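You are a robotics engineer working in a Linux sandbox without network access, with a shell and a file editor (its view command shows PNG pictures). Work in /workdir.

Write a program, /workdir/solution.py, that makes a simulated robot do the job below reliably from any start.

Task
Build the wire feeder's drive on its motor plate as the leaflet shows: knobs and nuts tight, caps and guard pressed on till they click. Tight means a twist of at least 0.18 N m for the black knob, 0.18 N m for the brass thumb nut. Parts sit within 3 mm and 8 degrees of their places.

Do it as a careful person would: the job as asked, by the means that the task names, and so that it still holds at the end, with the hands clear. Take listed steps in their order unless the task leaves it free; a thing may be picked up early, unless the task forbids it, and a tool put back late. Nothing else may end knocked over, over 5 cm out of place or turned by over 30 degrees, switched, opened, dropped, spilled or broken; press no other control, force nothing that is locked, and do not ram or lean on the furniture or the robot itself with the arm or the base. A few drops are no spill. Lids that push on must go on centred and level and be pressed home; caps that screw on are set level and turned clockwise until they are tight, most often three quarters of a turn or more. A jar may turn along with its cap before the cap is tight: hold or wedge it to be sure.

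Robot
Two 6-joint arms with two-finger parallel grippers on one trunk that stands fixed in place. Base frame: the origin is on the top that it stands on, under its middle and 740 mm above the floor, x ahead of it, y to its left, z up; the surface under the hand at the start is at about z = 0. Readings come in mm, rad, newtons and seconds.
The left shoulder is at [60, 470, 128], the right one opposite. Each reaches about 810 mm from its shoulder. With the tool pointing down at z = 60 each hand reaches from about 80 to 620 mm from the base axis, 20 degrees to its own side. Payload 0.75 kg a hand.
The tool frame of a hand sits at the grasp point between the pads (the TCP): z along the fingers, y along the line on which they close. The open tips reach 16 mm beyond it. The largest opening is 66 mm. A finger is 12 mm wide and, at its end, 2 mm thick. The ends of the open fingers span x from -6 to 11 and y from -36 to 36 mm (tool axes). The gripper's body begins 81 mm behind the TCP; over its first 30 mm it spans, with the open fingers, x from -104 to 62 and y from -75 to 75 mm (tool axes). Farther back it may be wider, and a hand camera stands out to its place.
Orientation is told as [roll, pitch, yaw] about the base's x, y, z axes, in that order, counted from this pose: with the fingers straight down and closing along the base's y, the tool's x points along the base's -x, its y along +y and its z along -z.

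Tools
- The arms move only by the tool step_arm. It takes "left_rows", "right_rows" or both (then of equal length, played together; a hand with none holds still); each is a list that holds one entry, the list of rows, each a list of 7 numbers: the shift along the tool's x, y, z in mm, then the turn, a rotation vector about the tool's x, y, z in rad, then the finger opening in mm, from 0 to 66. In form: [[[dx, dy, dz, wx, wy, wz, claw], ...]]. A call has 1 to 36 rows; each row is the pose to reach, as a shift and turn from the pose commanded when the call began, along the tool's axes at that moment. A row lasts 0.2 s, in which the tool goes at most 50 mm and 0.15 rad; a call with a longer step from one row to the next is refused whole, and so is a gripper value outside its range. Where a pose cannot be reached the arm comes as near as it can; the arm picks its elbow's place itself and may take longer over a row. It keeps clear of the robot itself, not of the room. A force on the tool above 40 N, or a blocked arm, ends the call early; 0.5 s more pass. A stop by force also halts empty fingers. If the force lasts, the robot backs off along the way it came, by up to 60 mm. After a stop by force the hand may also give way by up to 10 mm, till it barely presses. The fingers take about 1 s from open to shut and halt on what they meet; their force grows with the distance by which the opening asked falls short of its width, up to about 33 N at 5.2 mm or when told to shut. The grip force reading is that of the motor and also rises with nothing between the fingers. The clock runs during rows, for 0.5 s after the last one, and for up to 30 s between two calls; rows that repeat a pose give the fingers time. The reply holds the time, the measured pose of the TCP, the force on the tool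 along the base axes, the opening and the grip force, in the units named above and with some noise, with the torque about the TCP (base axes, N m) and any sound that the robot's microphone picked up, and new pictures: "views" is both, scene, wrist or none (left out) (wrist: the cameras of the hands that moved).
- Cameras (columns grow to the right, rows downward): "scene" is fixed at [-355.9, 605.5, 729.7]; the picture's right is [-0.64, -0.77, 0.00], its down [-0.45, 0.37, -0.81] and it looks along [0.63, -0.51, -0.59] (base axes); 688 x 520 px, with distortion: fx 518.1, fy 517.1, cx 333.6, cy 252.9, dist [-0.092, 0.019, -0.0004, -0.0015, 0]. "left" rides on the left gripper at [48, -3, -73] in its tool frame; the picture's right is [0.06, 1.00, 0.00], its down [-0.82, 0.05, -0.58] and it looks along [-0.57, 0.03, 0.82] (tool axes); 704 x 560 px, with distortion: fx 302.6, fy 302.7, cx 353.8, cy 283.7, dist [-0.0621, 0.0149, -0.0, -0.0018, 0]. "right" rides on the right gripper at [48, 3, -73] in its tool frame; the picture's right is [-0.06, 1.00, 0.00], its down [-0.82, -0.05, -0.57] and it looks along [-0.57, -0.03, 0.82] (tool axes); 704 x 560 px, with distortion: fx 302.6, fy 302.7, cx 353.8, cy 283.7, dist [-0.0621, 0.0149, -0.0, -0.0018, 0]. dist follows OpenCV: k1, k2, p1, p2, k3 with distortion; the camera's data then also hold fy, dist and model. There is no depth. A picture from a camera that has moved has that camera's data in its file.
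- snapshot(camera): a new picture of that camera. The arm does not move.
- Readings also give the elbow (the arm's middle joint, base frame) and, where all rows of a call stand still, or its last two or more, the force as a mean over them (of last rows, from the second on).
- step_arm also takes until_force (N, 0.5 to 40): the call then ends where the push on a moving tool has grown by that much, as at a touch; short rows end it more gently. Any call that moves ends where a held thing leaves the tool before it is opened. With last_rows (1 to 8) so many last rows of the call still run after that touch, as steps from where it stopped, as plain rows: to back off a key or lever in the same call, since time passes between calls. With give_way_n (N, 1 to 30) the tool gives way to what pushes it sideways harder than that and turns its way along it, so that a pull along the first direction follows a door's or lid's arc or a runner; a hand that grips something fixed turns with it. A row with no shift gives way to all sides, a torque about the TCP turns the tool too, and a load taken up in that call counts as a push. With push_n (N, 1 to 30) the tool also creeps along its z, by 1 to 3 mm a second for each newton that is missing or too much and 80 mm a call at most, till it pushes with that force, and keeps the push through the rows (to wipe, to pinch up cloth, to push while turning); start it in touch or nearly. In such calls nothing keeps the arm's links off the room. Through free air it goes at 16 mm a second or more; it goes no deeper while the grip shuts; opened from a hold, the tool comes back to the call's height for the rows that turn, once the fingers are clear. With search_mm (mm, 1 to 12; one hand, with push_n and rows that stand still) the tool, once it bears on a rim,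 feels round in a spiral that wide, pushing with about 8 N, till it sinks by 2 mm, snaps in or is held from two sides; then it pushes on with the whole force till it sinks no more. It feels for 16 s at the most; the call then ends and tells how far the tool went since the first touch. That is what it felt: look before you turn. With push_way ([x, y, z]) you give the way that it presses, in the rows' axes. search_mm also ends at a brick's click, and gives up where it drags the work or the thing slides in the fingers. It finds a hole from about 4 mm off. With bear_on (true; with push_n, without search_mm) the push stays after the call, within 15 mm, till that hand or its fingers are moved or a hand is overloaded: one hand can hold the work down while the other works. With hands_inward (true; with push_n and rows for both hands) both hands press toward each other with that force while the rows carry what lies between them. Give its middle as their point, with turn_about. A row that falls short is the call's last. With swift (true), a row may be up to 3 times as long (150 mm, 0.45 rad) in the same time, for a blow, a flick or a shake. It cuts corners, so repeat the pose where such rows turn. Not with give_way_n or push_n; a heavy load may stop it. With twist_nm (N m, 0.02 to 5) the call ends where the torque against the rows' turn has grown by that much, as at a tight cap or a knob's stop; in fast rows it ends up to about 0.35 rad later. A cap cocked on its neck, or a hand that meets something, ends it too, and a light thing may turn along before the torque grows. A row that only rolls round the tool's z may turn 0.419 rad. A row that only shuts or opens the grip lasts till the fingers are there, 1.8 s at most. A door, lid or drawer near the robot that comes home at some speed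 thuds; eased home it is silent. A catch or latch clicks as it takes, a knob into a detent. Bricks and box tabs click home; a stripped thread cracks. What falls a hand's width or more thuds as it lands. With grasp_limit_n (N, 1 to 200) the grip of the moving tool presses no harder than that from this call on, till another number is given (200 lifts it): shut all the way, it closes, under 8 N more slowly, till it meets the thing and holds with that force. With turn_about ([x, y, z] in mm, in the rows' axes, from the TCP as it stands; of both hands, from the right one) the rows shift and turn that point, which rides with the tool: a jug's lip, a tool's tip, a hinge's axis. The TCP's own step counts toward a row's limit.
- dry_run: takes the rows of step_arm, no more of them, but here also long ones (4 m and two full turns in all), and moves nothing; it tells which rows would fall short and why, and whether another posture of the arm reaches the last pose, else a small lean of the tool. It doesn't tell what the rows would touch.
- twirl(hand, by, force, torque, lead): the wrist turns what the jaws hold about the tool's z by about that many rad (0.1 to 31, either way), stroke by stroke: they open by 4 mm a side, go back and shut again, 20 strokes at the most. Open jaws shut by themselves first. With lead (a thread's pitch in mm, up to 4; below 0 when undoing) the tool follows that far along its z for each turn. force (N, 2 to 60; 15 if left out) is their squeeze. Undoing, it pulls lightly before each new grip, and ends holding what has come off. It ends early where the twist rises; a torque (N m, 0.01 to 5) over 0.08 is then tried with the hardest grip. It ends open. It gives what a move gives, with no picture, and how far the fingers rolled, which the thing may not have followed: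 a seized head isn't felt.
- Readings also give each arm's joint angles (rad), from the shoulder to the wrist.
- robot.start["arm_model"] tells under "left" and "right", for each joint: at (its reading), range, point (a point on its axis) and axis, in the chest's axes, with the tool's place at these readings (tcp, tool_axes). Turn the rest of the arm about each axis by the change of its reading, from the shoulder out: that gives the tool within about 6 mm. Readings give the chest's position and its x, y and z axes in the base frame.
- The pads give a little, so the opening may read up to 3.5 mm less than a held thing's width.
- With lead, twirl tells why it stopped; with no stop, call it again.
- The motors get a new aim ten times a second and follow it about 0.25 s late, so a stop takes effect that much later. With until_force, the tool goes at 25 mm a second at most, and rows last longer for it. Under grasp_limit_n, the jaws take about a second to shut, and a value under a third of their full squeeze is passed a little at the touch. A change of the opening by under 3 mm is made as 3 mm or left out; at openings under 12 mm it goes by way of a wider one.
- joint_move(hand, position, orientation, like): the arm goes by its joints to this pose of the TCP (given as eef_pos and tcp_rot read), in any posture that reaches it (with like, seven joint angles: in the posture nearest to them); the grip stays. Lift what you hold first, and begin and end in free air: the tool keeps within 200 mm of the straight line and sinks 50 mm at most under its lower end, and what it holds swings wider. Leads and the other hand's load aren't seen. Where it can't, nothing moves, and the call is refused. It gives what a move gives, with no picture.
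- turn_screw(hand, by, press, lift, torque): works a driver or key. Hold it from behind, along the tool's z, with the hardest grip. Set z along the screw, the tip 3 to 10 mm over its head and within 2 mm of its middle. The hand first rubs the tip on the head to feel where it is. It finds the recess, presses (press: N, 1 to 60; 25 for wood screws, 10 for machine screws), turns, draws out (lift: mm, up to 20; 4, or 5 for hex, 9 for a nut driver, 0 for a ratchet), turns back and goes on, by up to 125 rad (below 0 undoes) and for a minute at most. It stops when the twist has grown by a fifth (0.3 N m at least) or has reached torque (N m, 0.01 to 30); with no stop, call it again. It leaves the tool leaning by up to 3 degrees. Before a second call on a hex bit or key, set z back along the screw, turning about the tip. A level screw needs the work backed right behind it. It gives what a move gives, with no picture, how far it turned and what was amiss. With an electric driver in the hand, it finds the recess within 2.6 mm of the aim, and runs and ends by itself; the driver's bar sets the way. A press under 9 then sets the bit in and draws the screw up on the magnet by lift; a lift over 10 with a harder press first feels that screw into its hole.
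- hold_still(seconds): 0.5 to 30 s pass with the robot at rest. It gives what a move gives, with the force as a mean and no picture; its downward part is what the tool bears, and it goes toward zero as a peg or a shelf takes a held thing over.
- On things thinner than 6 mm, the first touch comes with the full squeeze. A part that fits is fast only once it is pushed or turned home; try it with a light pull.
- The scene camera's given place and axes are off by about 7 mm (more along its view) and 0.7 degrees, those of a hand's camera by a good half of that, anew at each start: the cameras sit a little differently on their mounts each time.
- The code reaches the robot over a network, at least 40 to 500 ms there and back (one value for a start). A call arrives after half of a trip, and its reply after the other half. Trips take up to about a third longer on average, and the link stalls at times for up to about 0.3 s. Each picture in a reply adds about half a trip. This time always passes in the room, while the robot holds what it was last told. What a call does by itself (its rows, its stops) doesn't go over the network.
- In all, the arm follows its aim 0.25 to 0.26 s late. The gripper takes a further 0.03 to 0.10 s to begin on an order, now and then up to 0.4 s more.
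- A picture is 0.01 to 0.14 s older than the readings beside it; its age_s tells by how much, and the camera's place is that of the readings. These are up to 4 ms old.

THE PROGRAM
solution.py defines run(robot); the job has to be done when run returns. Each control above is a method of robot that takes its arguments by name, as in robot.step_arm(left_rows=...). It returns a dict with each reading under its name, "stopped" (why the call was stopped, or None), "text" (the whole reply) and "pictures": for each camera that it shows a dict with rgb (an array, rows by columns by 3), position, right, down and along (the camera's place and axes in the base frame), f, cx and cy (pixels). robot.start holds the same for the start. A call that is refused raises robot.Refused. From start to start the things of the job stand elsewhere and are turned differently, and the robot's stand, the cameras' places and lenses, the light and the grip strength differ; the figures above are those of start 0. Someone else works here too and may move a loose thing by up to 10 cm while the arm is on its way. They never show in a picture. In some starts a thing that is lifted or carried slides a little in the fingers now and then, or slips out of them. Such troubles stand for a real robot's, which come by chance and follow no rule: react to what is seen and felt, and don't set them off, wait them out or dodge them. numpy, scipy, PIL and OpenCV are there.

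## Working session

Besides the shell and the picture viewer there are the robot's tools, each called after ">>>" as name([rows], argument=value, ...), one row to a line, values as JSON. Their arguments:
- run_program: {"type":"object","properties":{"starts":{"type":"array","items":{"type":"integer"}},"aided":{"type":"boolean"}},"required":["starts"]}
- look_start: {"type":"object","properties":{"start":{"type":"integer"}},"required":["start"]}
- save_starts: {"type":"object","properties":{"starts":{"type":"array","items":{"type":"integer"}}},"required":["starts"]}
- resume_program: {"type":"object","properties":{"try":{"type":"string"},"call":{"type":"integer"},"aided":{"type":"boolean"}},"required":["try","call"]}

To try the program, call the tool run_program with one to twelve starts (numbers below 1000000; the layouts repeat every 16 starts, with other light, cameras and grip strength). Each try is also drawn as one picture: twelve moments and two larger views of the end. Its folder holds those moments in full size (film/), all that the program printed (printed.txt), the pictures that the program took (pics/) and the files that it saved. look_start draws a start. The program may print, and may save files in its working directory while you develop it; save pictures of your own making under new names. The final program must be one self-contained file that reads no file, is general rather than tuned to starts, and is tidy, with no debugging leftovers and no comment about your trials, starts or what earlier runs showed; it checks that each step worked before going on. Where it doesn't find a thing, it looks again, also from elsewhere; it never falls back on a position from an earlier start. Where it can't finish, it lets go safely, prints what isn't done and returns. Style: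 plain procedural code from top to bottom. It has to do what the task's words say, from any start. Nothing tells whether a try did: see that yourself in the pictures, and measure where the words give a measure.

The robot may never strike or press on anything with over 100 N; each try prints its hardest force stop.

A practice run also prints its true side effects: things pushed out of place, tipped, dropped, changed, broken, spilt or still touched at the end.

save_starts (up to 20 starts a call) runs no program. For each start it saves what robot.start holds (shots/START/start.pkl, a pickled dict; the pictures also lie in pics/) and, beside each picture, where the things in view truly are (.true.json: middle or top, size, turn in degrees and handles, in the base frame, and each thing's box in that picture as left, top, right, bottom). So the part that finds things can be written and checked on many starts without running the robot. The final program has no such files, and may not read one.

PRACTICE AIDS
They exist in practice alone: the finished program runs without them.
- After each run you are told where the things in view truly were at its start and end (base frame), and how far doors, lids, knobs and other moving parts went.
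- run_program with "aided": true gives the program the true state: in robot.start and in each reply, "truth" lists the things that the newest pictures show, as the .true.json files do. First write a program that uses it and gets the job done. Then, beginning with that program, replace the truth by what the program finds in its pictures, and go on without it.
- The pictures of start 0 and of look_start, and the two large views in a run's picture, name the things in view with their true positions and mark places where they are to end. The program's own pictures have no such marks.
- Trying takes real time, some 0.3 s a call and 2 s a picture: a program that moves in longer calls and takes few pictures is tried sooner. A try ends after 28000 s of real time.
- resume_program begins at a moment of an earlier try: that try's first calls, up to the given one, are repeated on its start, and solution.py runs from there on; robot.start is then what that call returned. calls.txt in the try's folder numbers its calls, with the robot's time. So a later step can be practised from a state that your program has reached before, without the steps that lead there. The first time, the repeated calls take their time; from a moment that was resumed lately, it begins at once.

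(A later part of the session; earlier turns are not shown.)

```bash
cd /workdir && cat src/10_geometry.py src/20_shapes.py src/22_parts.py
```

```text
import cv2
import numpy as np
from scipy.optimize import least_squares
from scipy.spatial import ConvexHull
from scipy.spatial.transform import Rotation


# ---------------------------------------------------------------- poses (4 x 4, mm)

def turn(vector):
    return Rotation.from_rotvec(np.asarray(vector, float)).as_matrix()


def turn_of(matrix):
    return Rotation.from_matrix(matrix[:3, :3]).as_rotvec()


def pose(shift=(0, 0, 0), rotation=(0, 0, 0)):
    """A pose from a shift and a rotation vector or matrix."""
    result = np.eye(4)
    result[:3, :3] = turn(rotation) if np.ndim(rotation) == 1 else rotation
    result[:3, 3] = shift
    return result


def flat(x, y, z=0.0, yaw=0.0):
    return pose((x, y, z), (0, 0, yaw))


def inverse(frame):
    return pose(-frame[:3, :3].T @ frame[:3, 3], frame[:3, :3].T)


def carry(frame, points):
    return np.asarray(points, float) @ frame[:3, :3].T + frame[:3, 3]


def twist_of(frame):
    return np.r_[frame[:3, 3], turn_of(frame)]


def unit(vectors):
    vectors = np.asarray(vectors, float)
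    return vectors / np.maximum(np.linalg.norm(vectors, axis=-1, keepdims=True), 1e-9)


def yaw_of(frame):
    return np.arctan2(frame[1, 0] - frame[0, 1], frame[0, 0] + frame[1, 1])


def tilt_of(frame):
    return np.arccos(np.clip(frame[2, 2], -1, 1))


def levelled(frame):
    return flat(*frame[:3, 3], yaw_of(frame))


def wrap(angle, period=2 * np.pi):
    return (angle + period / 2) % period - period / 2


# ---------------------------------------------------------------- shapes made of convex solids

def circle(radius, z, x=0.0, y=0.0, corners=32):
    angles = np.arange(corners) * 2 * np.pi / corners
    return np.c_[x + radius * np.cos(angles), y + radius * np.sin(angles), np.full(corners, float(z))]


def lathe(*profile, x=0.0, y=0.0, corners=32):
    """The corners of an upright round solid with this profile of (radius, z)."""
    return np.vstack([circle(radius, z, x, y, corners) for radius, z in profile])


def spout(z, *profile, corners=12):
    """The corners of a round solid that lies along x at height z; profile is of (radius, x)."""
    return lathe(*profile, corners=corners)[:, [2, 0, 1]] + (0, 0, z)


def block(xs, ys, zs):
    return np.array([(x, y, z) for x in xs for y in ys for z in zs], float)


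def along_lines(starts, ends, spacing):
    """Evenly spread points on the lines, their directions, and the line that each lies on."""
    counts = np.maximum(1, np.round(np.linalg.norm(ends - starts, axis=1) / spacing)).astype(int)
    line = np.repeat(np.arange(len(counts)), counts)
    share = np.concatenate([(np.arange(count) + 0.5) / count for count in counts])
    return starts[line] + (ends - starts)[line] * share[:, None], unit(ends - starts)[line], line


def make_shape(solids, marks=(), hidden=(), spacing=1.5):
    """solids: convex point sets; marks: closed outlines on upper faces or, below z = 0, underneath; hidden: solids that only block the view."""
    bodies, edges = [], []
    for number, corners in enumerate([*solids, *hidden]):
        hull = ConvexHull(corners)
        middle = (corners.min(0) + corners.max(0)) / 2
        bodies.append(dict(planes=np.unique(hull.equations.round(5), axis=0), corners=corners[hull.vertices],
                           middle=middle, radius=np.linalg.norm(corners - middle, axis=1).max()))
        if number >= len(solids):
            continue
        face, side = np.nonzero(hull.neighbors > np.arange(len(hull.neighbors))[:, None])
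        first, second = hull.equations[face, :3], hull.equations[hull.neighbors[face, side], :3]
        real = (first * second).sum(1) < 0.9999
        ends = [corners[hull.simplices[face, (side + k) % 3]][real] for k in (1, 2)]
        points, tangents, line = along_lines(*ends, spacing)
        edges.append((points, tangents, first[real][line], second[real][line], np.zeros(len(line), bool)))
    for mark in marks:
        points, tangents, line = along_lines(mark, np.roll(mark, 1, 0), spacing)
        up = np.tile((0.0, 0.0, 1.0 if mark[0, 2] >= 0 else -1.0), (len(line), 1))
        edges.append((points, tangents, up, up, np.ones(len(line), bool)))
    return gather_shape(edges, bodies)


def gather_shape(edges, bodies):
    corners = np.vstack([body["corners"] for body in bodies])
    return dict(zip(("points", "tangents", "first", "second", "painted"), map(np.concatenate, zip(*edges))),
                bodies=bodies, corners=corners, radius=np.linalg.norm(corners, axis=1).max())


def join_shapes(things):
    """One shape made of these (shape, pose)."""
    edges, bodies = [], []
    for shape, place in things:
        turned = [shape[name] @ place[:3, :3].T for name in ("tangents", "first", "second")]
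        edges.append((carry(place, shape["points"]), *turned, shape["painted"]))
        bodies += [dict(body, planes=body["planes"] @ inverse(place), corners=carry(place, body["corners"]),
                        middle=carry(place, body["middle"])) for body in shape["bodies"]]
    return gather_shape(edges, bodies)


def gap_to(shape, points, enough):
    """About how near the points come to the shape; below 0 one is inside."""
    points = points[(points ** 2).sum(1) < (shape["radius"] + max(enough, 0)) ** 2]
    for body in shape["bodies"] if len(points) else ():
        near = points[((points - body["middle"]) ** 2).sum(1) < (body["radius"] + max(enough, 0)) ** 2]
        if len(near):
            enough = min(enough, (near @ body["planes"][:, :3].T + body["planes"][:, 3]).max(1).min())
    return enough


def clearance(movers, things, enough):
    """The least gap between two lists of (shape, pose), or enough if it is wider."""
    for shape, place in movers:
        for other, spot in things:
            if np.linalg.norm(place[:3, 3] - spot[:3, 3]) < shape["radius"] + other["radius"] + enough:
                relative = inverse(spot) @ place
                enough = gap_to(other, carry(relative, shape["points"]), enough)
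                enough = gap_to(shape, carry(inverse(relative), other["points"][::3]), enough)
    return enough


def crosses(shape, origins, ways, near, far, margin=0.0):
    """Which of the lines origin + s * way, near < s < far, pass through the shape, grown by margin."""
    hit = np.zeros(len(origins), bool)
    for body in shape["bodies"]:
        offsets = body["middle"] - origins
        gaps = (offsets ** 2).sum(1) - (offsets * ways).sum(1) ** 2
        index = np.nonzero(~hit & (gaps < (body["radius"] + abs(margin)) ** 2))[0]
        if len(index) == 0:
            continue
        normals = body["planes"][:, :3].T
        slope = ways[index] @ normals + 1e-9
        reach = (margin - body["planes"][:, 3] - origins[index] @ normals) / slope
        enter = np.maximum(np.where(slope < 0, reach, -1e9).max(1), near)
        leave = np.minimum(np.where(slope > 0, reach, 1e9).min(1), np.broadcast_to(far, len(hit))[index])
        hit[index] = enter < leave
    return hit


def blocked(points, blockers):
    """Which points (camera frame) are hidden by the blockers: (shape, pose in the camera frame, margin)."""
    hidden = np.zeros(len(points), bool)
    for shape, place, margin in blockers:
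        back = inverse(place)
        local = carry(back, points)
        ways = back[:3, 3] - local
        hidden |= crosses(shape, local, unit(ways), 0.3, np.linalg.norm(ways, axis=1), margin)
    return hidden


# ---------------------------------------------------------------- the plate, the parts and the hand

PLATE_HEIGHT = 50.0
GEAR_POST, PINION_POST, ARM_POST = (-10.7, 32.1), (-29.8, 0.0), (42.05, 74.1)
STOP_PIN, GUARD_PIN, POCKET = (42.2, 26.5), (-36.0, 60.0), (7.95, 71.85)


def slab(half_x, half_y, radius, z):
    """The outline of a rectangle with round corners."""
    angles = np.radians(np.arange(0, 91, 15))
    corner = np.c_[half_x - radius * (1 - np.cos(angles)), half_y - radius * (1 - np.sin(angles))]
    outline = np.vstack([corner, (corner * (-1, 1))[::-1], -corner, (corner * (1, -1))[::-1]])
    return np.c_[outline, np.full(len(outline), float(z))]


def post(place, side, height, radius, tip):
    return lathe((radius, 0), (radius, height - 2.5), (tip, height), x=place[0], y=side * place[1], corners=16)


def plate_shape():
    """Origin in the middle of the top face, x toward the motor."""
    solids = [np.vstack([slab(60.9, 98.9, 9.4, 0), slab(62, 100, 10.5, -1.1), slab(62, 100, 10.5, -8)]),
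              post(PINION_POST, 1, 19.3, 4, 2.85)]
    for side in (1, -1):
        solids += [post(ARM_POST, side, 35.2, 4, 2.85), post(GEAR_POST, side, 33.3, 4, 2.85),
                   post(STOP_PIN, side, 8.3, 3, 1.5), post(GUARD_PIN, side, 12.4, 2.95, 1.7)]
        for y in (POCKET[1], 0, -POCKET[1]):
            solids += [block(side * np.array([7.25, 9.85]), (-4.4, 4.4), (0, 4.6)) + (POCKET[0], y, 0),
                       block((-3.9, 3.9), side * np.array([9.4, 12.0]), (0, 4.6)) + (POCKET[0], y, 0)]
    arrow = np.array([(55.7, 0.15, 0), (55.7, -22.3, 0), (59.65, -22.3, 0), (54.6, -35.25, 0),
                      (49.55, -22.3, 0), (53.45, -22.3, 0), (53.45, 0.15, 0)])
    motor = spout(-24, (25, 66), (25, 140), corners=16) + (0, -8, 0)
    foot = block((-70, 70), (-110, 110), (-PLATE_HEIGHT, 4 - PLATE_HEIGHT))
    return make_shape(solids, [arrow], [motor, foot, block((-58, 66), (-92, 92), (-46, -8.5))], spacing=2.0)


def leaflet_shape():
    """A tent of card. Origin in the middle of its front edge, x away from the robot."""
    tent = np.array([(x, y, z) for x, z in ((0, 3), (149.5, 262), (192, 0)) for y in (-210, 210)], float)
    cells = [np.array([(0.5 * up - 0.3, y, 3 + 0.866 * up) for y, up in ((-half, low), (half, low), (half, high), (-half, high))])
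             for half, low, high in ((202, 7, 269), (101, 7, 269), (202, 94, 182))]
    return make_shape([tent], cells, spacing=8.0)


def finger_solids():
    """The finger on the side of +y when shut: its tapering end, its knuckle and its root."""
    end = np.vstack([block((-3.2, 7.2), (0.2, 2.5), (16,)), block((18.4,), (4.1, 26.5), (-40,)),
                     block((-26.2,), (6.8, 33), (-56,))])
    knuckle = lathe((11.8, 4.6), (11.8, 26), x=14.4, y=-50.1, corners=16)[:, [0, 2, 1]]
    return end, knuckle, block((-30, 20), (4.5, 30), (-81, -48))


def both_fingers(solids, width):
    return [(solid + (0, width / 2, 0)) * (1, side, 1) for solid in solids for side in (1, -1)]


PLATE = plate_shape()
DECK, POSTS = (dict(PLATE, bodies=bodies) for bodies in (PLATE["bodies"][:1], PLATE["bodies"][1:-3]))
LEAFLET = leaflet_shape()
MAST = make_shape([lathe((48, 0), (48, 32), corners=16),
                   np.vstack([circle(38, 32, corners=12), circle(38, 500, x=-100, corners=12)])], spacing=6.0)
STAND = make_shape([carry(flat(0, 0, 0, np.pi / 8), lathe((116, 0), (116, 10), corners=8)),
                    lathe((88, 10), (88, 165), corners=12), block((-200, 0), (-50, 50), (0, 70))], spacing=6.0)
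LIMB = make_shape([lathe((48, -40), (48, 345), corners=8)], spacing=20.0)
FINGER = make_shape(finger_solids(), spacing=3.0)
PALM = make_shape([block((-36, 36), (-75, 75), (-81, -115)), block((-104, -30), (-32, 32), (-92, -155)),
                   block((30, 66), (-20, 20), (-59, -115)), lathe((45, -115), (45, -230), corners=12)], spacing=8.0)


# The axes of a part along which the fingers may close on it.
ROUND, ACROSS_X, ACROSS_Y, ACROSS_Z = (1, 1, 0), (1, 0, 0), (0, 1, 0), (0, 0, 1)


def bore(radius, *heights, y=0.0):
    """The outlines of a hole underneath and at these heights."""
    return [circle(radius, z, y=y) for z in (-0.01, *heights)]


def make_pinch(grip, axes, width):
    return dict(grip=np.array(grip, float), axes=np.array(axes, float), width=width)


def make_kind(name, solids, colours, pinches, marks=(), coats=(), period=0.0, ends=((0, 0, 0),), start=0.0):
    """A kind of part, with its origin under its axis.

    colours: one for each solid; marks: outlines and coats: coloured areas on top;
    pinches: (point, axes, width); the first is the fingertips' place when it is mounted, the others are for a fallen part;
    period: the turn after which it looks the same (0 for round parts); ends: the points that have to meet the seat;
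    start: how far over its seat it rests till it is turned or pressed.
    """
    shape = make_shape(solids, marks, spacing=1.2)
    low, high = shape["corners"].min(0), shape["corners"].max(0)
    return dict(name=name, shape=shape, solids=list(zip(solids, colours)), coats=coats, **make_pinch(*pinches[0]),
                pinches=[make_pinch(*pinch) for pinch in pinches[1:]], bite=0.5 if pinches[0][1] == ROUND else 2.0,
                period=period, keyed=len(ends) > 1, ends=np.array(ends, float), start=start,
                height=high[2], middle=(low + high) / 2, half=(high - low) / 2, size=(high - low).max())


def round_pinches(*places):
    """Pinches across the axis, at these (z, width)."""
    return [((0, 0, z), ROUND, width) for z, width in places]


def wheel_kind(name, colour, radius, thickness, hub, height):
    pinches = round_pinches((thickness + 3.5, 2 * hub), (thickness / 2, 2 * radius - 3), (height - 4.5, 2 * hub))
    return make_kind(name, [lathe((radius, 0), (radius, thickness)), lathe((hub, thickness), (hub, height))],
                     [colour] * 2, pinches, bore(4.1, height))


def roll_kind(name, colour, ring_colour, radius, bevel, outer, inner, bore):
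    rings = [circle(size, 12) for size in (outer, inner, bore)]
    return make_kind(name, [lathe((radius - bevel, 0), (radius, bevel), (radius, 12 - bevel), (radius - bevel, 12))], [colour],
                     round_pinches((4.5, 2 * radius), (6, 2 * radius)), rings,
                     list(zip(rings, (ring_colour, colour, "dark"))))


def guide_kind(name, colour, spouts, period):
    back, front = np.vstack(spouts)[:, 0].min(), np.vstack(spouts)[:, 0].max()
    pinches = [*(((0, 0, z), ACROSS_Y, 13.6) for z in (15, 19, 8)), (((back + front) / 2, 0, 15.5), ACROSS_X, front - back),
               ((0, 0, 13.5), ACROSS_Z, 26.9)]
    return make_kind(name, [block((-8.8, 8.8), (-6.75, 6.75), (0, 26.9)), *spouts], [colour] * (1 + len(spouts)), pinches,
                     period=period, ends=((9, 0, 0), (-9, 0, 0)))


def end_guide_kind(name, colour, nozzle):
    return guide_kind(name, colour, [spout(15.7, (nozzle, 8.9), (1.6, 24.2)), spout(15.7, (4.2, -8.9), (4.2, -15.6)),
                                     spout(15.7, (6, -15.6), (6, -21.7))], 2 * np.pi)


ARM_LENGTH, ARM_SWING = 45.0, np.radians(19.6)
GEAR = wheel_kind("white gear", "white", 24.4, 9.7, 7.6, 22)
PINION = wheel_kind("brass pinion", "brass", 15.0, 9.0, 7.1, 20)
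INLET = end_guide_kind("blue inlet guide", "blue", 3.4)
MIDDLE = guide_kind("black middle guide", "dark", [spout(15.3, (3.6, 8.9 * end), (1.5, 18 * end)) for end in (1, -1)], np.pi)
OUTLET = end_guide_kind("brass outlet guide", "brass", 2.6)
DRIVE_ROLL = roll_kind("yellow drive roll", "dark", "brass", 18.7, 1.9, 15.5, 11.6, 9.3)
PRESSURE_ROLL = roll_kind("silver pressure roll", "silver", "dark", 18.3, 1.5, 15.0, 11.6, 6.3)
KNOB = make_kind("black knob", [lathe((10.2, 0), (10.2, 14.7)), lathe((14.1, 14.7), (14.1, 26.2), (12.4, 28), corners=8)],
                 ["dark"] * 2, round_pinches((18, 25.4), (20.5, 26), (6, 20.4)), bore(4.2), period=np.pi / 4, start=8.0)
NUT = make_kind("brass thumb nut", [lathe((8.1, 0), (8.1, 7.3)), lathe((12.7, 7.3), (12.7, 17.4), (10.4, 18))],
                ["brass"] * 2, round_pinches((10, 25.4), (12.5, 25.4)), bore(4.3, 18), start=8.6)
CAP = make_kind("red cap", [lathe((9, 0), (9, 12.3), (5.2, 13.5), (1, 14))], ["red"], round_pinches((4.5, 18), (6.5, 18)),
                bore(3.0), start=0.8)
ARM = make_kind("green pressure arm",
                [lathe((11, 0), (11, 22.8)), block((0, ARM_LENGTH), (-7.4, 7.4), (0, 8.7)),
                 lathe((12.3, 0), (12.3, 9.1), x=ARM_LENGTH), lathe((5, 9.1), (5, 22.8), x=ARM_LENGTH, corners=16),
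                 lathe((2.8, 22.8), (2.8, 31), x=ARM_LENGTH, corners=12)], ["green"] * 3 + ["silver"] * 2,
                [*round_pinches((12.5, 22), (17, 22), (6, 22)), ((22, 0, 4.4), ACROSS_Y, 14.8),
                 ((ARM_LENGTH, 0, 4.5), ROUND, 24.6), ((22, 0, 4.4), ACROSS_Z, 8.7)],
                bore(4.3, 22.8), period=2 * np.pi, ends=((0, 0, 0), (ARM_LENGTH / 2, 0, 0)))
GUARD = make_kind("orange gear guard",
                  [block((-17.4, 2.4), (-61.8, 61.8), (0, 23.3)), block((2.4, 12.9), (-13.8, 13.8), (20.5, 23.3)),
                   *(lathe((6.1, 0), (6.1, 23.9), y=y, corners=24) for y in (60, -60)),
                   block((-13, 0.9), (-13.4, 13.4), (23.3, 35))], ["orange"] * 5,
                  [((-6.05, 0, 26.5), ACROSS_X, 13.9), ((-6.05, 0, 31), ACROSS_X, 13.9), ((-6.05, 0, 31), ACROSS_Y, 26.8),
                   *(((-7.5, y, 12), axes, width) for y in (25, -25) for axes, width in ((ACROSS_X, 19.8), (ACROSS_Z, 23.3)))],
                  [circle(4.1, 23.95, y=y, corners=16) for y in (60, -60)],
                  period=2 * np.pi, ends=((0, 60, 0), (0, -60, 0)), start=1.5)
KINDS = (GEAR, PINION, INLET, MIDDLE, OUTLET, DRIVE_ROLL, KNOB, ARM, NUT, PRESSURE_ROLL, CAP, GUARD)
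GUIDES, THREADED, PRESSED, REVERSIBLE = (INLET, MIDDLE, OUTLET), (KNOB, NUT), (CAP, GUARD), (DRIVE_ROLL, PRESSURE_ROLL)


def seat(kind, spot, side=1, z=0.0, yaw=0.0):
    return dict(kind=kind, place=flat(spot[0], side * spot[1], z, yaw), side=side)


def leaflet_steps():
    """The parts' places on the plate, step by step. Rolls and caps ride on the arms, and their places follow them."""
    pin = np.array(ARM_POST) - ARM_LENGTH * np.array([np.sin(ARM_SWING), np.cos(ARM_SWING)])
    sides = (1, -1)
    return [[*(seat(GEAR, GEAR_POST, side) for side in sides), seat(PINION, PINION_POST)],
            [seat(MIDDLE, POCKET, 0, yaw=np.pi / 2), seat(INLET, POCKET, 1, yaw=-np.pi / 2),
             seat(OUTLET, POCKET, -1, yaw=np.pi / 2)],
            [seat(DRIVE_ROLL, GEAR_POST, side, 10.0) for side in sides],
            [seat(KNOB, GEAR_POST, side, 22.0) for side in sides],
            [seat(ARM, ARM_POST, side, yaw=-side * (np.pi / 2 + ARM_SWING)) for side in sides],
            [seat(NUT, ARM_POST, side, 23.6) for side in sides],
            [seat(PRESSURE_ROLL, pin, side, 10.0) for side in sides],
            [seat(CAP, pin, side, 22.8) for side in sides],
            [seat(GUARD, GUARD_PIN, 0)]]
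```

```bash
cd /workdir && cat src/30_edges.py src/40_arm.py
```

```text
# ---------------------------------------------------------------- fitting shapes to the edges in a picture

def pixels(view, points):
    """Where points of the camera frame lie in the picture."""
    depth = np.maximum(points[..., 2], 1.0)
    x, y = np.clip(points[..., 0] / depth, -2, 2), np.clip(points[..., 1] / depth, -2, 2)
    k1, k2, p1, p2, k3 = view["dist"]
    r2 = x * x + y * y
    gain = 1 + r2 * (k1 + r2 * (k2 + r2 * k3))
    return np.stack([view["f"] * (x * gain + 2 * p1 * x * y + p2 * (r2 + 2 * x * x)) + view["cx"],
                     view["fy"] * (y * gain + p1 * (r2 + 2 * y * y) + 2 * p2 * x * y) + view["cy"]], -1)


def rays(view, spots):
    """The lines of sight (camera frame, depth 1) through these pixels."""
    lens = np.array([[view["f"], 0, view["cx"]], [0, view["fy"], view["cy"]], [0, 0, 1.0]])
    plain = cv2.undistortPoints(np.asarray(spots, float).reshape(-1, 1, 2), lens, np.asarray(view["dist"], float))
    return np.c_[plain[:, 0], np.ones(len(plain))]


def in_frame(view, spots, border=3):
    height, width = view["rgb"].shape[:2]
    return ((spots >= border) & (spots <= (width - 1 - border, height - 1 - border))).all(-1)


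def sample(image, spots):
    spots = spots.astype(np.float32)
    return cv2.remap(image, spots[..., 0], spots[..., 1], cv2.INTER_LINEAR, borderMode=cv2.BORDER_REPLICATE)


def seen_edges(view, shape, place, blockers=()):
    """The shape's visible edge points, their directions, and how surely each shows as an edge."""
    eye = inverse(place)[:3, 3]
    ways = unit(eye - shape["points"])
    first, second = (ways * shape["first"]).sum(1) > 0, (ways * shape["second"]).sum(1) > 0
    sharp = shape["painted"] | ((shape["first"] * shape["second"]).sum(1) < 0.6)
    steep = np.abs((ways * shape["tangents"]).sum(1)) < 0.97
    index = np.nonzero(((first != second) | (first & second & sharp)) & steep)[0]
    seen = carry(place, shape["points"][index])
    index = index[in_frame(view, pixels(view, seen)) & (seen[:, 2] > 5)]
    index = index[~blocked(carry(place, shape["points"][index]), [(shape, place, -0.05), *blockers])]
    points, ways = shape["points"][index], ways[index]
    outward = unit(shape["first"][index] + shape["second"][index])
    outward = unit(outward - ways * (outward * ways).sum(1, keepdims=True))
    free = (first != second)[index] & ~crosses(shape, points + 0.4 * outward, -ways, -1e3, 1e3)
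    weights = np.where(free | shape["painted"][index], 1.0, np.where((first != second)[index], 0.4, 0.25))
    return points, shape["tangents"][index], weights


def edge_normals(view, points, tangents):
    spots = pixels(view, points)
    along = unit(pixels(view, points + 0.1 * tangents) - spots)
    return spots, along[:, ::-1] * (1, -1)


def edge_strength(view, spots, normals):
    """How strongly the colour changes across the normals, 0 to 1; changes along them count against it."""
    tensor = sample(view["tensor"], spots)
    nx, ny = normals[..., 0], normals[..., 1]
    across = tensor[..., 0] * nx * nx + 2 * tensor[..., 1] * nx * ny + tensor[..., 2] * ny * ny
    return np.sqrt(np.maximum(across - 2 * (tensor[..., 0] + tensor[..., 2] - across), 0))


def prepare_edges(view):
    """Adds the colour gradients' outer product to the view; dark and bright areas count alike."""
    view["gain"] = np.float32(165 / max(np.percentile(view["rgb"][:230], 70), 10))
    image = cv2.GaussianBlur(40 * np.log(view["rgb"].astype(np.float32) * view["gain"] + 50), (0, 0), 0.8)
    across, down = (cv2.Scharr(image, cv2.CV_32F, *order, scale=1 / 32) for order in ((1, 0), (0, 1)))
    view["tensor"] = np.dstack([(across * across).sum(2), (across * down).sum(2), (down * down).sum(2)])
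    view["grain"] = 0.6 + 2.0 * np.sqrt(np.percentile(view["tensor"][..., 0] + view["tensor"][..., 2], 40))


def nearest_edges(view, spots, normals, reach):
    """For each spot the distance along its normal to the likeliest edge, and how clear that edge is (0 to 1)."""
    steps = np.arange(-np.ceil(reach + 1.5), np.ceil(reach + 1.5) + 0.1, 0.5)
    strength = edge_strength(view, spots[:, None] + normals[:, None] * steps[:, None], normals[:, None])
    strength = cv2.GaussianBlur(strength.astype(np.float32), (5, 1), 1.0)
    left, middle, right = strength[:, :-2], strength[:, 1:-1], strength[:, 2:]
    clear = np.where((middle >= left) & (middle > right), middle ** 2 / (middle ** 2 + view["grain"] ** 2), 0)
    merit = clear * np.sqrt(middle) * np.exp(-(steps[1:-1] / reach) ** 2)
    pick = (np.arange(len(spots)), merit.argmax(1))
    bend = np.minimum(left[pick] - 2 * middle[pick] + right[pick], -1e-6)
    return steps[1:-1][pick[1]] + np.clip(0.25 * (left[pick] - right[pick]) / bend, -0.3, 0.3), clear[pick]


def edge_slopes(view, place, points, normals):
    """How far the points move along their normals in the picture for a shift and a turn of the shape."""
    seen = carry(place, points)
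    spots = pixels(view, seen)
    shift = np.stack([((pixels(view, seen + 0.01 * axis) - spots) * normals).sum(1) * 100 for axis in place[:3, :3].T], 1)
    return np.c_[shift, np.cross(points, shift)]


def fit_shape(view, shape, guess, doubt, reaches, blockers=(), start=None):
    """Moves the shape from its guessed pose (camera frame) onto the picture's edges.

    doubt: how far the guess may be off along and about the shape's axes; reaches: pixels searched in each round.
    Returns the pose, the share of the edges that are confirmed, and what the picture tells (inverse covariance).
    """
    place = guess if start is None else start
    trust = np.diag(1 / np.asarray(doubt, float) ** 2)
    told = np.zeros((6, 6))
    for reach in reaches:
        points, tangents, weights = seen_edges(view, shape, place, blockers)
        if len(points) < 12:
            return place, 0.0, told
        spots, normals = edge_normals(view, carry(place, points), tangents @ place[:3, :3].T)
        offsets, clear = nearest_edges(view, spots, normals, reach)
        slopes = edge_slopes(view, place, points, normals)
        back, step = twist_of(inverse(place) @ guess), np.zeros(6)
        for softness in np.array([1.0, 0.5, 0.3, 0.25]) * reach + 0.25:
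            agree = clear / (1 + ((offsets - slopes @ step) / softness) ** 2) ** 2
            pull = slopes.T * weights * agree / (1 + 0.15 * reach ** 2)
            told = pull @ slopes
            step = np.linalg.solve(told + trust, pull @ offsets + trust @ back)
        place = place @ pose(step[:3], step[3:])
    agree = clear * np.exp(-((offsets - slopes @ step) / 1.3) ** 2)
    return place, (weights * agree).sum() / weights.sum(), told


def edge_maps(view, blur):
    """For eight directions, how clear an edge runs near each pixel."""
    if ("maps", blur) not in view:
        tensor = view["tensor"]
        maps = []
        for angle in np.arange(8) * np.pi / 8:
            nx, ny = np.float32(np.cos(angle)), np.float32(np.sin(angle))
            across = tensor[..., 0] * nx * nx + 2 * tensor[..., 1] * nx * ny + tensor[..., 2] * ny * ny
            power = np.maximum(across - 2 * (tensor[..., 0] + tensor[..., 2] - across), 0)
            maps.append(cv2.GaussianBlur(power / (power + np.float32(2 * view["grain"] ** 2)), (0, 0), blur))
        view["maps", blur] = np.array(maps)
    return view["maps", blur]


def lattice(x, y, z, step):
    """All shifts in such steps that go no farther than x, y and z."""
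    axes = [step * np.arange(-int(span / step), int(span / step) + 1) for span in (x, y, z)]
    return np.stack(np.meshgrid(*axes), -1).reshape(-1, 3)


def shift_shape(view, shape, place, shifts, blockers=(), blur=1.5):
    """The pose, moved by the shift (shape's axes) that lays the shape best on the edges, and how well (0 to 1)."""
    points, tangents, weights = seen_edges(view, shape, place, blockers)
    if len(points) < 12:
        return place, 0.0
    every = slice(None, None, 1 + len(points) // 200)
    points, weights = carry(place, points[every]), weights[every]
    normals = edge_normals(view, points, tangents[every] @ place[:3, :3].T)[1]
    directions = np.round(np.arctan2(normals[:, 1], normals[:, 0]) * 8 / np.pi).astype(int) % 8
    spots = np.round(pixels(view, points + (shifts @ place[:3, :3].T)[:, None])).astype(int)
    maps = edge_maps(view, blur)
    votes = maps[directions, spots[..., 1] % maps.shape[1], spots[..., 0] % maps.shape[2]] * in_frame(view, spots)
    votes = votes @ weights / weights.sum()
    return place @ pose(shifts[votes.argmax()]), votes.max()


# ---------------------------------------------------------------- the arms

UPPER_ARM, FOREARM, WRIST = 305.9, 300.0, 200.0
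LOWEST_JOINTS = np.array([-2.95, -1.55, 0.25, -2.9, 0.05, -2.95])
HIGHEST_JOINTS = np.array([2.95, 1.37, 2.82, 2.9, 2.14, 2.95])
DOWN = pose(rotation=np.diag([-1.0, 1.0, -1.0]))
MIRROR = np.diag([1.0, -1.0, 1.0, 1.0])
OPEN = 66.0

# How far each flaw of an arm may go: joint zeros, sag, lean of the base, link lengths, the camera's seat.
FLAW_DOUBT = np.r_[[0.045] * 6, [0.015] * 3, [0.012] * 2, [2.0] * 2, [3.5] * 3, [0.006] * 3]
NO_FLAWS = np.zeros(len(FLAW_DOUBT))
# A fine move starts this far from its goal, so that friction always holds the joints on the same side.
RUN_IN = np.array([0.007, -0.012, -0.014, -0.012, 0.016, 0.010])
# How hard each joint pulls toward its aim (N m for a rad), and how far off it friction alone can hold it (rad).
STIFFNESS = np.array([55.0, 160.0, 163.0, 35.0, 78.0, 6.0])
FRICTION = np.array([0.005, 0.005, 0.007, 0.003, 0.012, 0.008])


def new_hand(robot, name, last_seen):
    hand = dict(robot=robot, name=name, side=1 if name == "left" else -1, reading=robot.start,
                claw=OPEN, flaws=NO_FLAWS, held=None, backed=np.zeros(6), heard="", last_seen=last_seen)
    hand["shoulder"] = np.array([60.0, 470.0 * hand["side"], 128.0])
    hand["mount"] = inverse(read_tool(hand)) @ given_camera(robot.start["pictures"][name])
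    return hand


def read(hand, name):
    return hand["reading"][hand["name"] + "_" + name]


def read_tool(hand):
    return pose(read(hand, "eef_pos"), Rotation.from_euler("xyz", read(hand, "tcp_rot")).as_matrix()) @ DOWN


def given_camera(picture):
    left, _, right = np.linalg.svd(np.array([picture["right"], picture["down"], picture["along"]], float).T)
    return pose(picture["position"], left @ right)


def hinge(axis, angle, length=0.0):
    """A turn about y (axis 1) or z (axis 2), followed by a step along the new z."""
    c, s = np.cos(angle), np.sin(angle)
    if axis == 1:
        return np.array([[c, 0, s, s * length], [0, 1, 0, 0], [-s, 0, c, c * length], [0, 0, 0, 1]])
    return np.array([[c, -s, 0, 0], [s, c, 0, 0], [0, 0, 1, length], [0, 0, 0, 1]])


def tool_at(hand, joints, flaws=NO_FLAWS):
    """The tool's pose at these joint angles; with no flaws, the pose that the robot reads."""
    upper, fore, wrist = np.sin(np.cumsum(joints[[1, 2, 4]]))
    angles = joints + flaws[:6]
    angles[[1, 2, 4]] += flaws[6:9] * (0.75 * upper + 0.45 * fore + 0.1 * wrist - 0.8, fore + 0.25 * wrist - 1, wrist)
    return (pose(hand["shoulder"], (*flaws[9:11], 0)) @ hinge(2, angles[0]) @ hinge(1, angles[1], UPPER_ARM + flaws[11])
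            @ hinge(1, angles[2], FOREARM + flaws[12]) @ hinge(2, angles[3]) @ hinge(1, angles[4])
            @ hinge(2, angles[5], WRIST))


def plain_joints(hand, tool):
    x, y, z = tool[:3, 3] - WRIST * tool[:3, 2] - hand["shoulder"]
    bend = np.arccos(np.clip((x * x + y * y + z * z - UPPER_ARM ** 2 - FOREARM ** 2) / (2 * UPPER_ARM * FOREARM), -1, 1))
    lean = np.arctan2(np.hypot(x, y), z) - np.arctan2(FOREARM * np.sin(bend), UPPER_ARM + FOREARM * np.cos(bend))
    waist = np.arctan2(y, x)
    rest = (hinge(2, waist) @ hinge(1, lean + bend))[:3, :3].T @ tool[:3, :3]
    return np.array([waist, lean, bend, np.arctan2(rest[1, 2], rest[0, 2]), np.arccos(np.clip(rest[2, 2], -1, 1)),
                     np.arctan2(rest[2, 1], -rest[2, 0])])


def joints_now(hand):
    return plain_joints(hand, read_tool(hand))


def joints_for(hand, tool):
    """The joint readings at which the tool truly has this pose."""
    wanted = joints = plain_joints(hand, tool)
    for _ in range(3):
        joints = wrap(joints + wrap(wanted - plain_joints(hand, tool_at(hand, joints, hand["flaws"]))))
    return joints


def tool_now(hand):
    return tool_at(hand, joints_now(hand), hand["flaws"])


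def camera_seat(hand, flaws):
    """The camera's pose in the tool's frame."""
    return pose(flaws[13:16]) @ hand["mount"] @ pose(rotation=flaws[16:19])


def joint_room(hand, tool):
    """How far (rad) the joints stay from their ends at this pose; below 0 it is out of reach."""
    joints = joints_for(hand, tool)
    return min((joints - LOWEST_JOINTS).min(), (HIGHEST_JOINTS - joints).min())


def upright(x, y, z, yaw=0.0, pitch=0.0, roll=0.0):
    """A tool pose with the fingers down; a pitch below 0 points them ahead."""
    return flat(x, y, z, yaw) @ pose(rotation=(0, pitch, 0)) @ pose(rotation=(roll, 0, 0)) @ DOWN


def raised(frame, height):
    return pose((0, 0, height)) @ frame


def between(start, goal, count):
    """So many poses in even steps from one pose to another."""
    change = twist_of(inverse(start) @ goal)
    return [start @ pose(share * change[:3], share * change[3:]) for share in np.arange(1, count + 1) / count]


def aim_for(hand, joints):
    """The pose to ask for to get these joint readings: joints that back off have to be led by their slack."""
    reach = np.hypot(*(tool_at(hand, joints)[:2, 3] - hand["shoulder"][:2]))
    slack = np.sign(RUN_IN) * (0.007, 0.032 * min(reach / 500, 1), 0.013, 0.006, 0.004, 0.006)
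    return tool_at(hand, joints + hand["backed"] * slack)


def send(hand, rows, **options):
    """Plays these rows (shift and turn) with the hand's opening. False if something stopped them."""
    rows = [[*map(float, row), float(hand["claw"])] for row in rows]
    hand["reading"] = hand["robot"].step_arm(**{hand["name"] + "_rows": [rows]}, **options)
    hand["heard"] += str(hand["reading"].get("heard", ""))
    return not hand["reading"]["stopped"]


def still(count=1):
    return np.zeros((count, 6))


def play(hand, path, rest=0, **options):
    """Runs the arm through these joint readings, and waits for so many rows at the last."""
    joints = joints_now(hand)
    aims = [aim_for(hand, joints)]
    for before, after in zip([joints, *path], path):
        hand["backed"] = np.clip(hand["backed"] + np.sign(RUN_IN) * wrap(after - before) / 0.004, 0, 1)
        aim = aim_for(hand, after)
        step = twist_of(inverse(aims[-1]) @ aim)
        aims += between(aims[-1], aim, 1 + int(max(np.linalg.norm(step[:3]) / 49.5, np.linalg.norm(step[3:]) / 0.149)))
    aims += aims[-1:] * rest
    return all(send(hand, [twist_of(inverse(aims[first]) @ aim) for aim in aims[first + 1:first + 37]], **options)
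               for first in range(0, len(aims) - 1, 36))


def arc(hand, start, goal, speed):
    """Joint readings on the way between two; the tool swings round the shoulder and eases in and out."""
    ends = [hinge(2, -joints[0]) @ pose(-hand["shoulder"]) @ tool_at(hand, joints * (1, 1, 1, 1, 1, 0))
            for joints in (start, goal)]
    change, swing = turn_of(inverse(ends[0]) @ ends[1]), goal - start
    length = np.linalg.norm(ends[1][:3, 3] - ends[0][:3, 3]) + abs(swing[0]) * max(abs(end[0, 3]) for end in ends)
    angle = np.linalg.norm(change) + abs(swing[0] - swing[5]) + 0.5 * abs(swing[0])
    count = int(np.ceil(1.3 * max(length / speed, angle / 0.135, 0.5)))
    even = np.arange(1, count + 1) / count
    return [plain_joints(hand, pose(hand["shoulder"]) @ hinge(2, start[0] + share * swing[0])
                         @ pose((1 - share) * ends[0][:3, 3] + share * ends[1][:3, 3], ends[0][:3, :3] @ turn(share * change))
                         @ hinge(2, start[5] + share * swing[5])) for share in even - 0.045 * np.sin(2 * np.pi * even)]


def joints_within(hand, tool):
    """The joint readings that come nearest to this true pose."""
    def miss(joints):
        return twist_of(inverse(tool) @ tool_at(hand, joints, hand["flaws"])) * (1, 1, 1, 150, 150, 150)

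    joints, ends = joints_for(hand, tool), (LOWEST_JOINTS - 0.05, HIGHEST_JOINTS + 0.05)
    if (joints == np.clip(joints, *ends)).all() and np.linalg.norm(miss(joints)) < 2:
        return joints
    return least_squares(miss, np.clip(plain_joints(hand, tool), LOWEST_JOINTS, HIGHEST_JOINTS), bounds=ends, max_nfev=15).x


def go(hand, tool, speed=42.0, rest=0):
    """Brings the tool to about this true pose. False if something stopped it."""
    return play(hand, arc(hand, joints_now(hand), joints_within(hand, tool), speed), rest)


def glide(hand, tool, step=2.5, rest=1, **options):
    """Moves the tool slowly and straight to this true pose. False if something stopped it."""
    ends = read_tool(hand), tool_at(hand, joints_within(hand, tool))
    change = twist_of(inverse(ends[0]) @ ends[1])
    count = 1 + int(max(np.linalg.norm(change[:3]), 100 * np.linalg.norm(change[3:])) / step)
    return play(hand, [plain_joints(hand, place) for place in between(*ends, count)], rest, **options)


def side_miss(hand, tool, points):
    """How far these points of the tool's frame are, at worst, beside where they would be with the tool at this pose."""
    return np.linalg.norm((carry(tool_now(hand), points) - carry(tool, points))[:, :2], axis=1).max()


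def settle(hand, tool, within, tries, points=((0, 0, 16),)):
    """Brings the tool to this true pose, from a little above, until the points are within so many mm of their places."""
    goal, force = joints_within(hand, tool), np.linalg.norm(read(hand, "contact_force"))
    for attempt in range(tries):
        if side_miss(hand, tool, points) < within * (1 + 0.15 * attempt) and abs(tool_now(hand)[2, 3] - tool[2, 3]) < 2.5:
            break
        path = arc(hand, joints_now(hand), goal + RUN_IN, 25.0) + [goal + share * RUN_IN for share in (1, 0.7, 0.45, 0.2, 0)]
        if not play(hand, path, rest=1) or np.linalg.norm(read(hand, "contact_force")) > force + 11:
            return False
    return True


def strain(hand):
    """How far the joints are held off their aims, reckoned from the force and the torque on the resting tool."""
    joints = joints_now(hand)
    tool, load = tool_at(hand, joints), np.r_[np.divide(read(hand, "mean force"), 1000), read(hand, "moment")]
    moved = [tool_at(hand, joints + step) for step in 0.001 * np.eye(6)]
    return np.array([np.r_[(place - tool)[:3, 3], turn_of(place @ inverse(tool))] for place in moved]) @ load / 0.001 / STIFFNESS


def relax(hand):
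    """Brings the arm's aim to where the tool is held, so that the hand won't jump when it lets go."""
    for _ in range(5):
        send(hand, still(4))
        joints, off = joints_now(hand), strain(hand)
        jump, row = (twist_of(inverse(tool_at(hand, joints)) @ tool_at(hand, joints + off - np.clip(off, -held, held)))
                     for held in (FRICTION, FRICTION / 2))
        say('  relax', tool_now(hand)[:3, 3], read(hand, 'mean force'), read(hand, 'moment'), jump[:3])  # dev
        if np.linalg.norm(jump[:3]) < 1.5:
            break
        send(hand, np.outer(np.linspace(0.2, 0.75, 4), row))


def set_claw(hand, width, **options):
    hand["claw"] = float(np.clip(width, 0, OPEN))
    send(hand, still(), **options)
    return read(hand, "width")


def finger_places(tool, width):
    return [tool @ flip @ pose((0, width / 2, 0)) for flip in (np.eye(4), MIRROR)]


def arm_bodies(hand, joints):
    """The upper arm and the forearm, as (shape, pose)."""
    upper = pose(hand["shoulder"]) @ hinge(2, joints[0]) @ hinge(1, joints[1])
    return [(LIMB, upper), (LIMB, upper @ hinge(1, 0, UPPER_ARM) @ hinge(1, joints[2]) @ pose((0, 0, -45)))]


def look(hand):
    """A picture from the hand's camera, with the readings that belong to it."""
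    send(hand, still(), views="wrist")
    return view_of(hand, hand["reading"]["pictures"][hand["name"]])


def view_of(hand, picture):
    view = dict(picture, hand=hand, joints=joints_now(hand), width=read(hand, "width"))
    prepare_edges(view)
    return view


def camera_of(view, flaws=None):
    hand = view["hand"]
    flaws = hand["flaws"] if flaws is None else flaws
    return tool_at(hand, view["joints"], flaws) @ camera_seat(hand, flaws)


def fingers_in(view, margin=0.7):
    """The fingers, as blockers of the view."""
    tool = inverse(camera_seat(view["hand"], view["hand"]["flaws"]))
    return [(FINGER, place, margin) for place in finger_places(tool, view["width"])]


def aiming(hand, target, distance, attitude, row=130):
    """The tool pose, turned as attitude, from which the camera sees the target that far off and in that row."""
    seat = camera_seat(hand, hand["flaws"])
    spot = carry(seat, distance * unit((0, (row - 280) / 300, 1)))
    return pose(np.asarray(target, float) - attitude[:3, :3] @ spot, attitude[:3, :3])


def drawn_back(tool, distance):
    return tool @ pose((0, 0, -distance))
```

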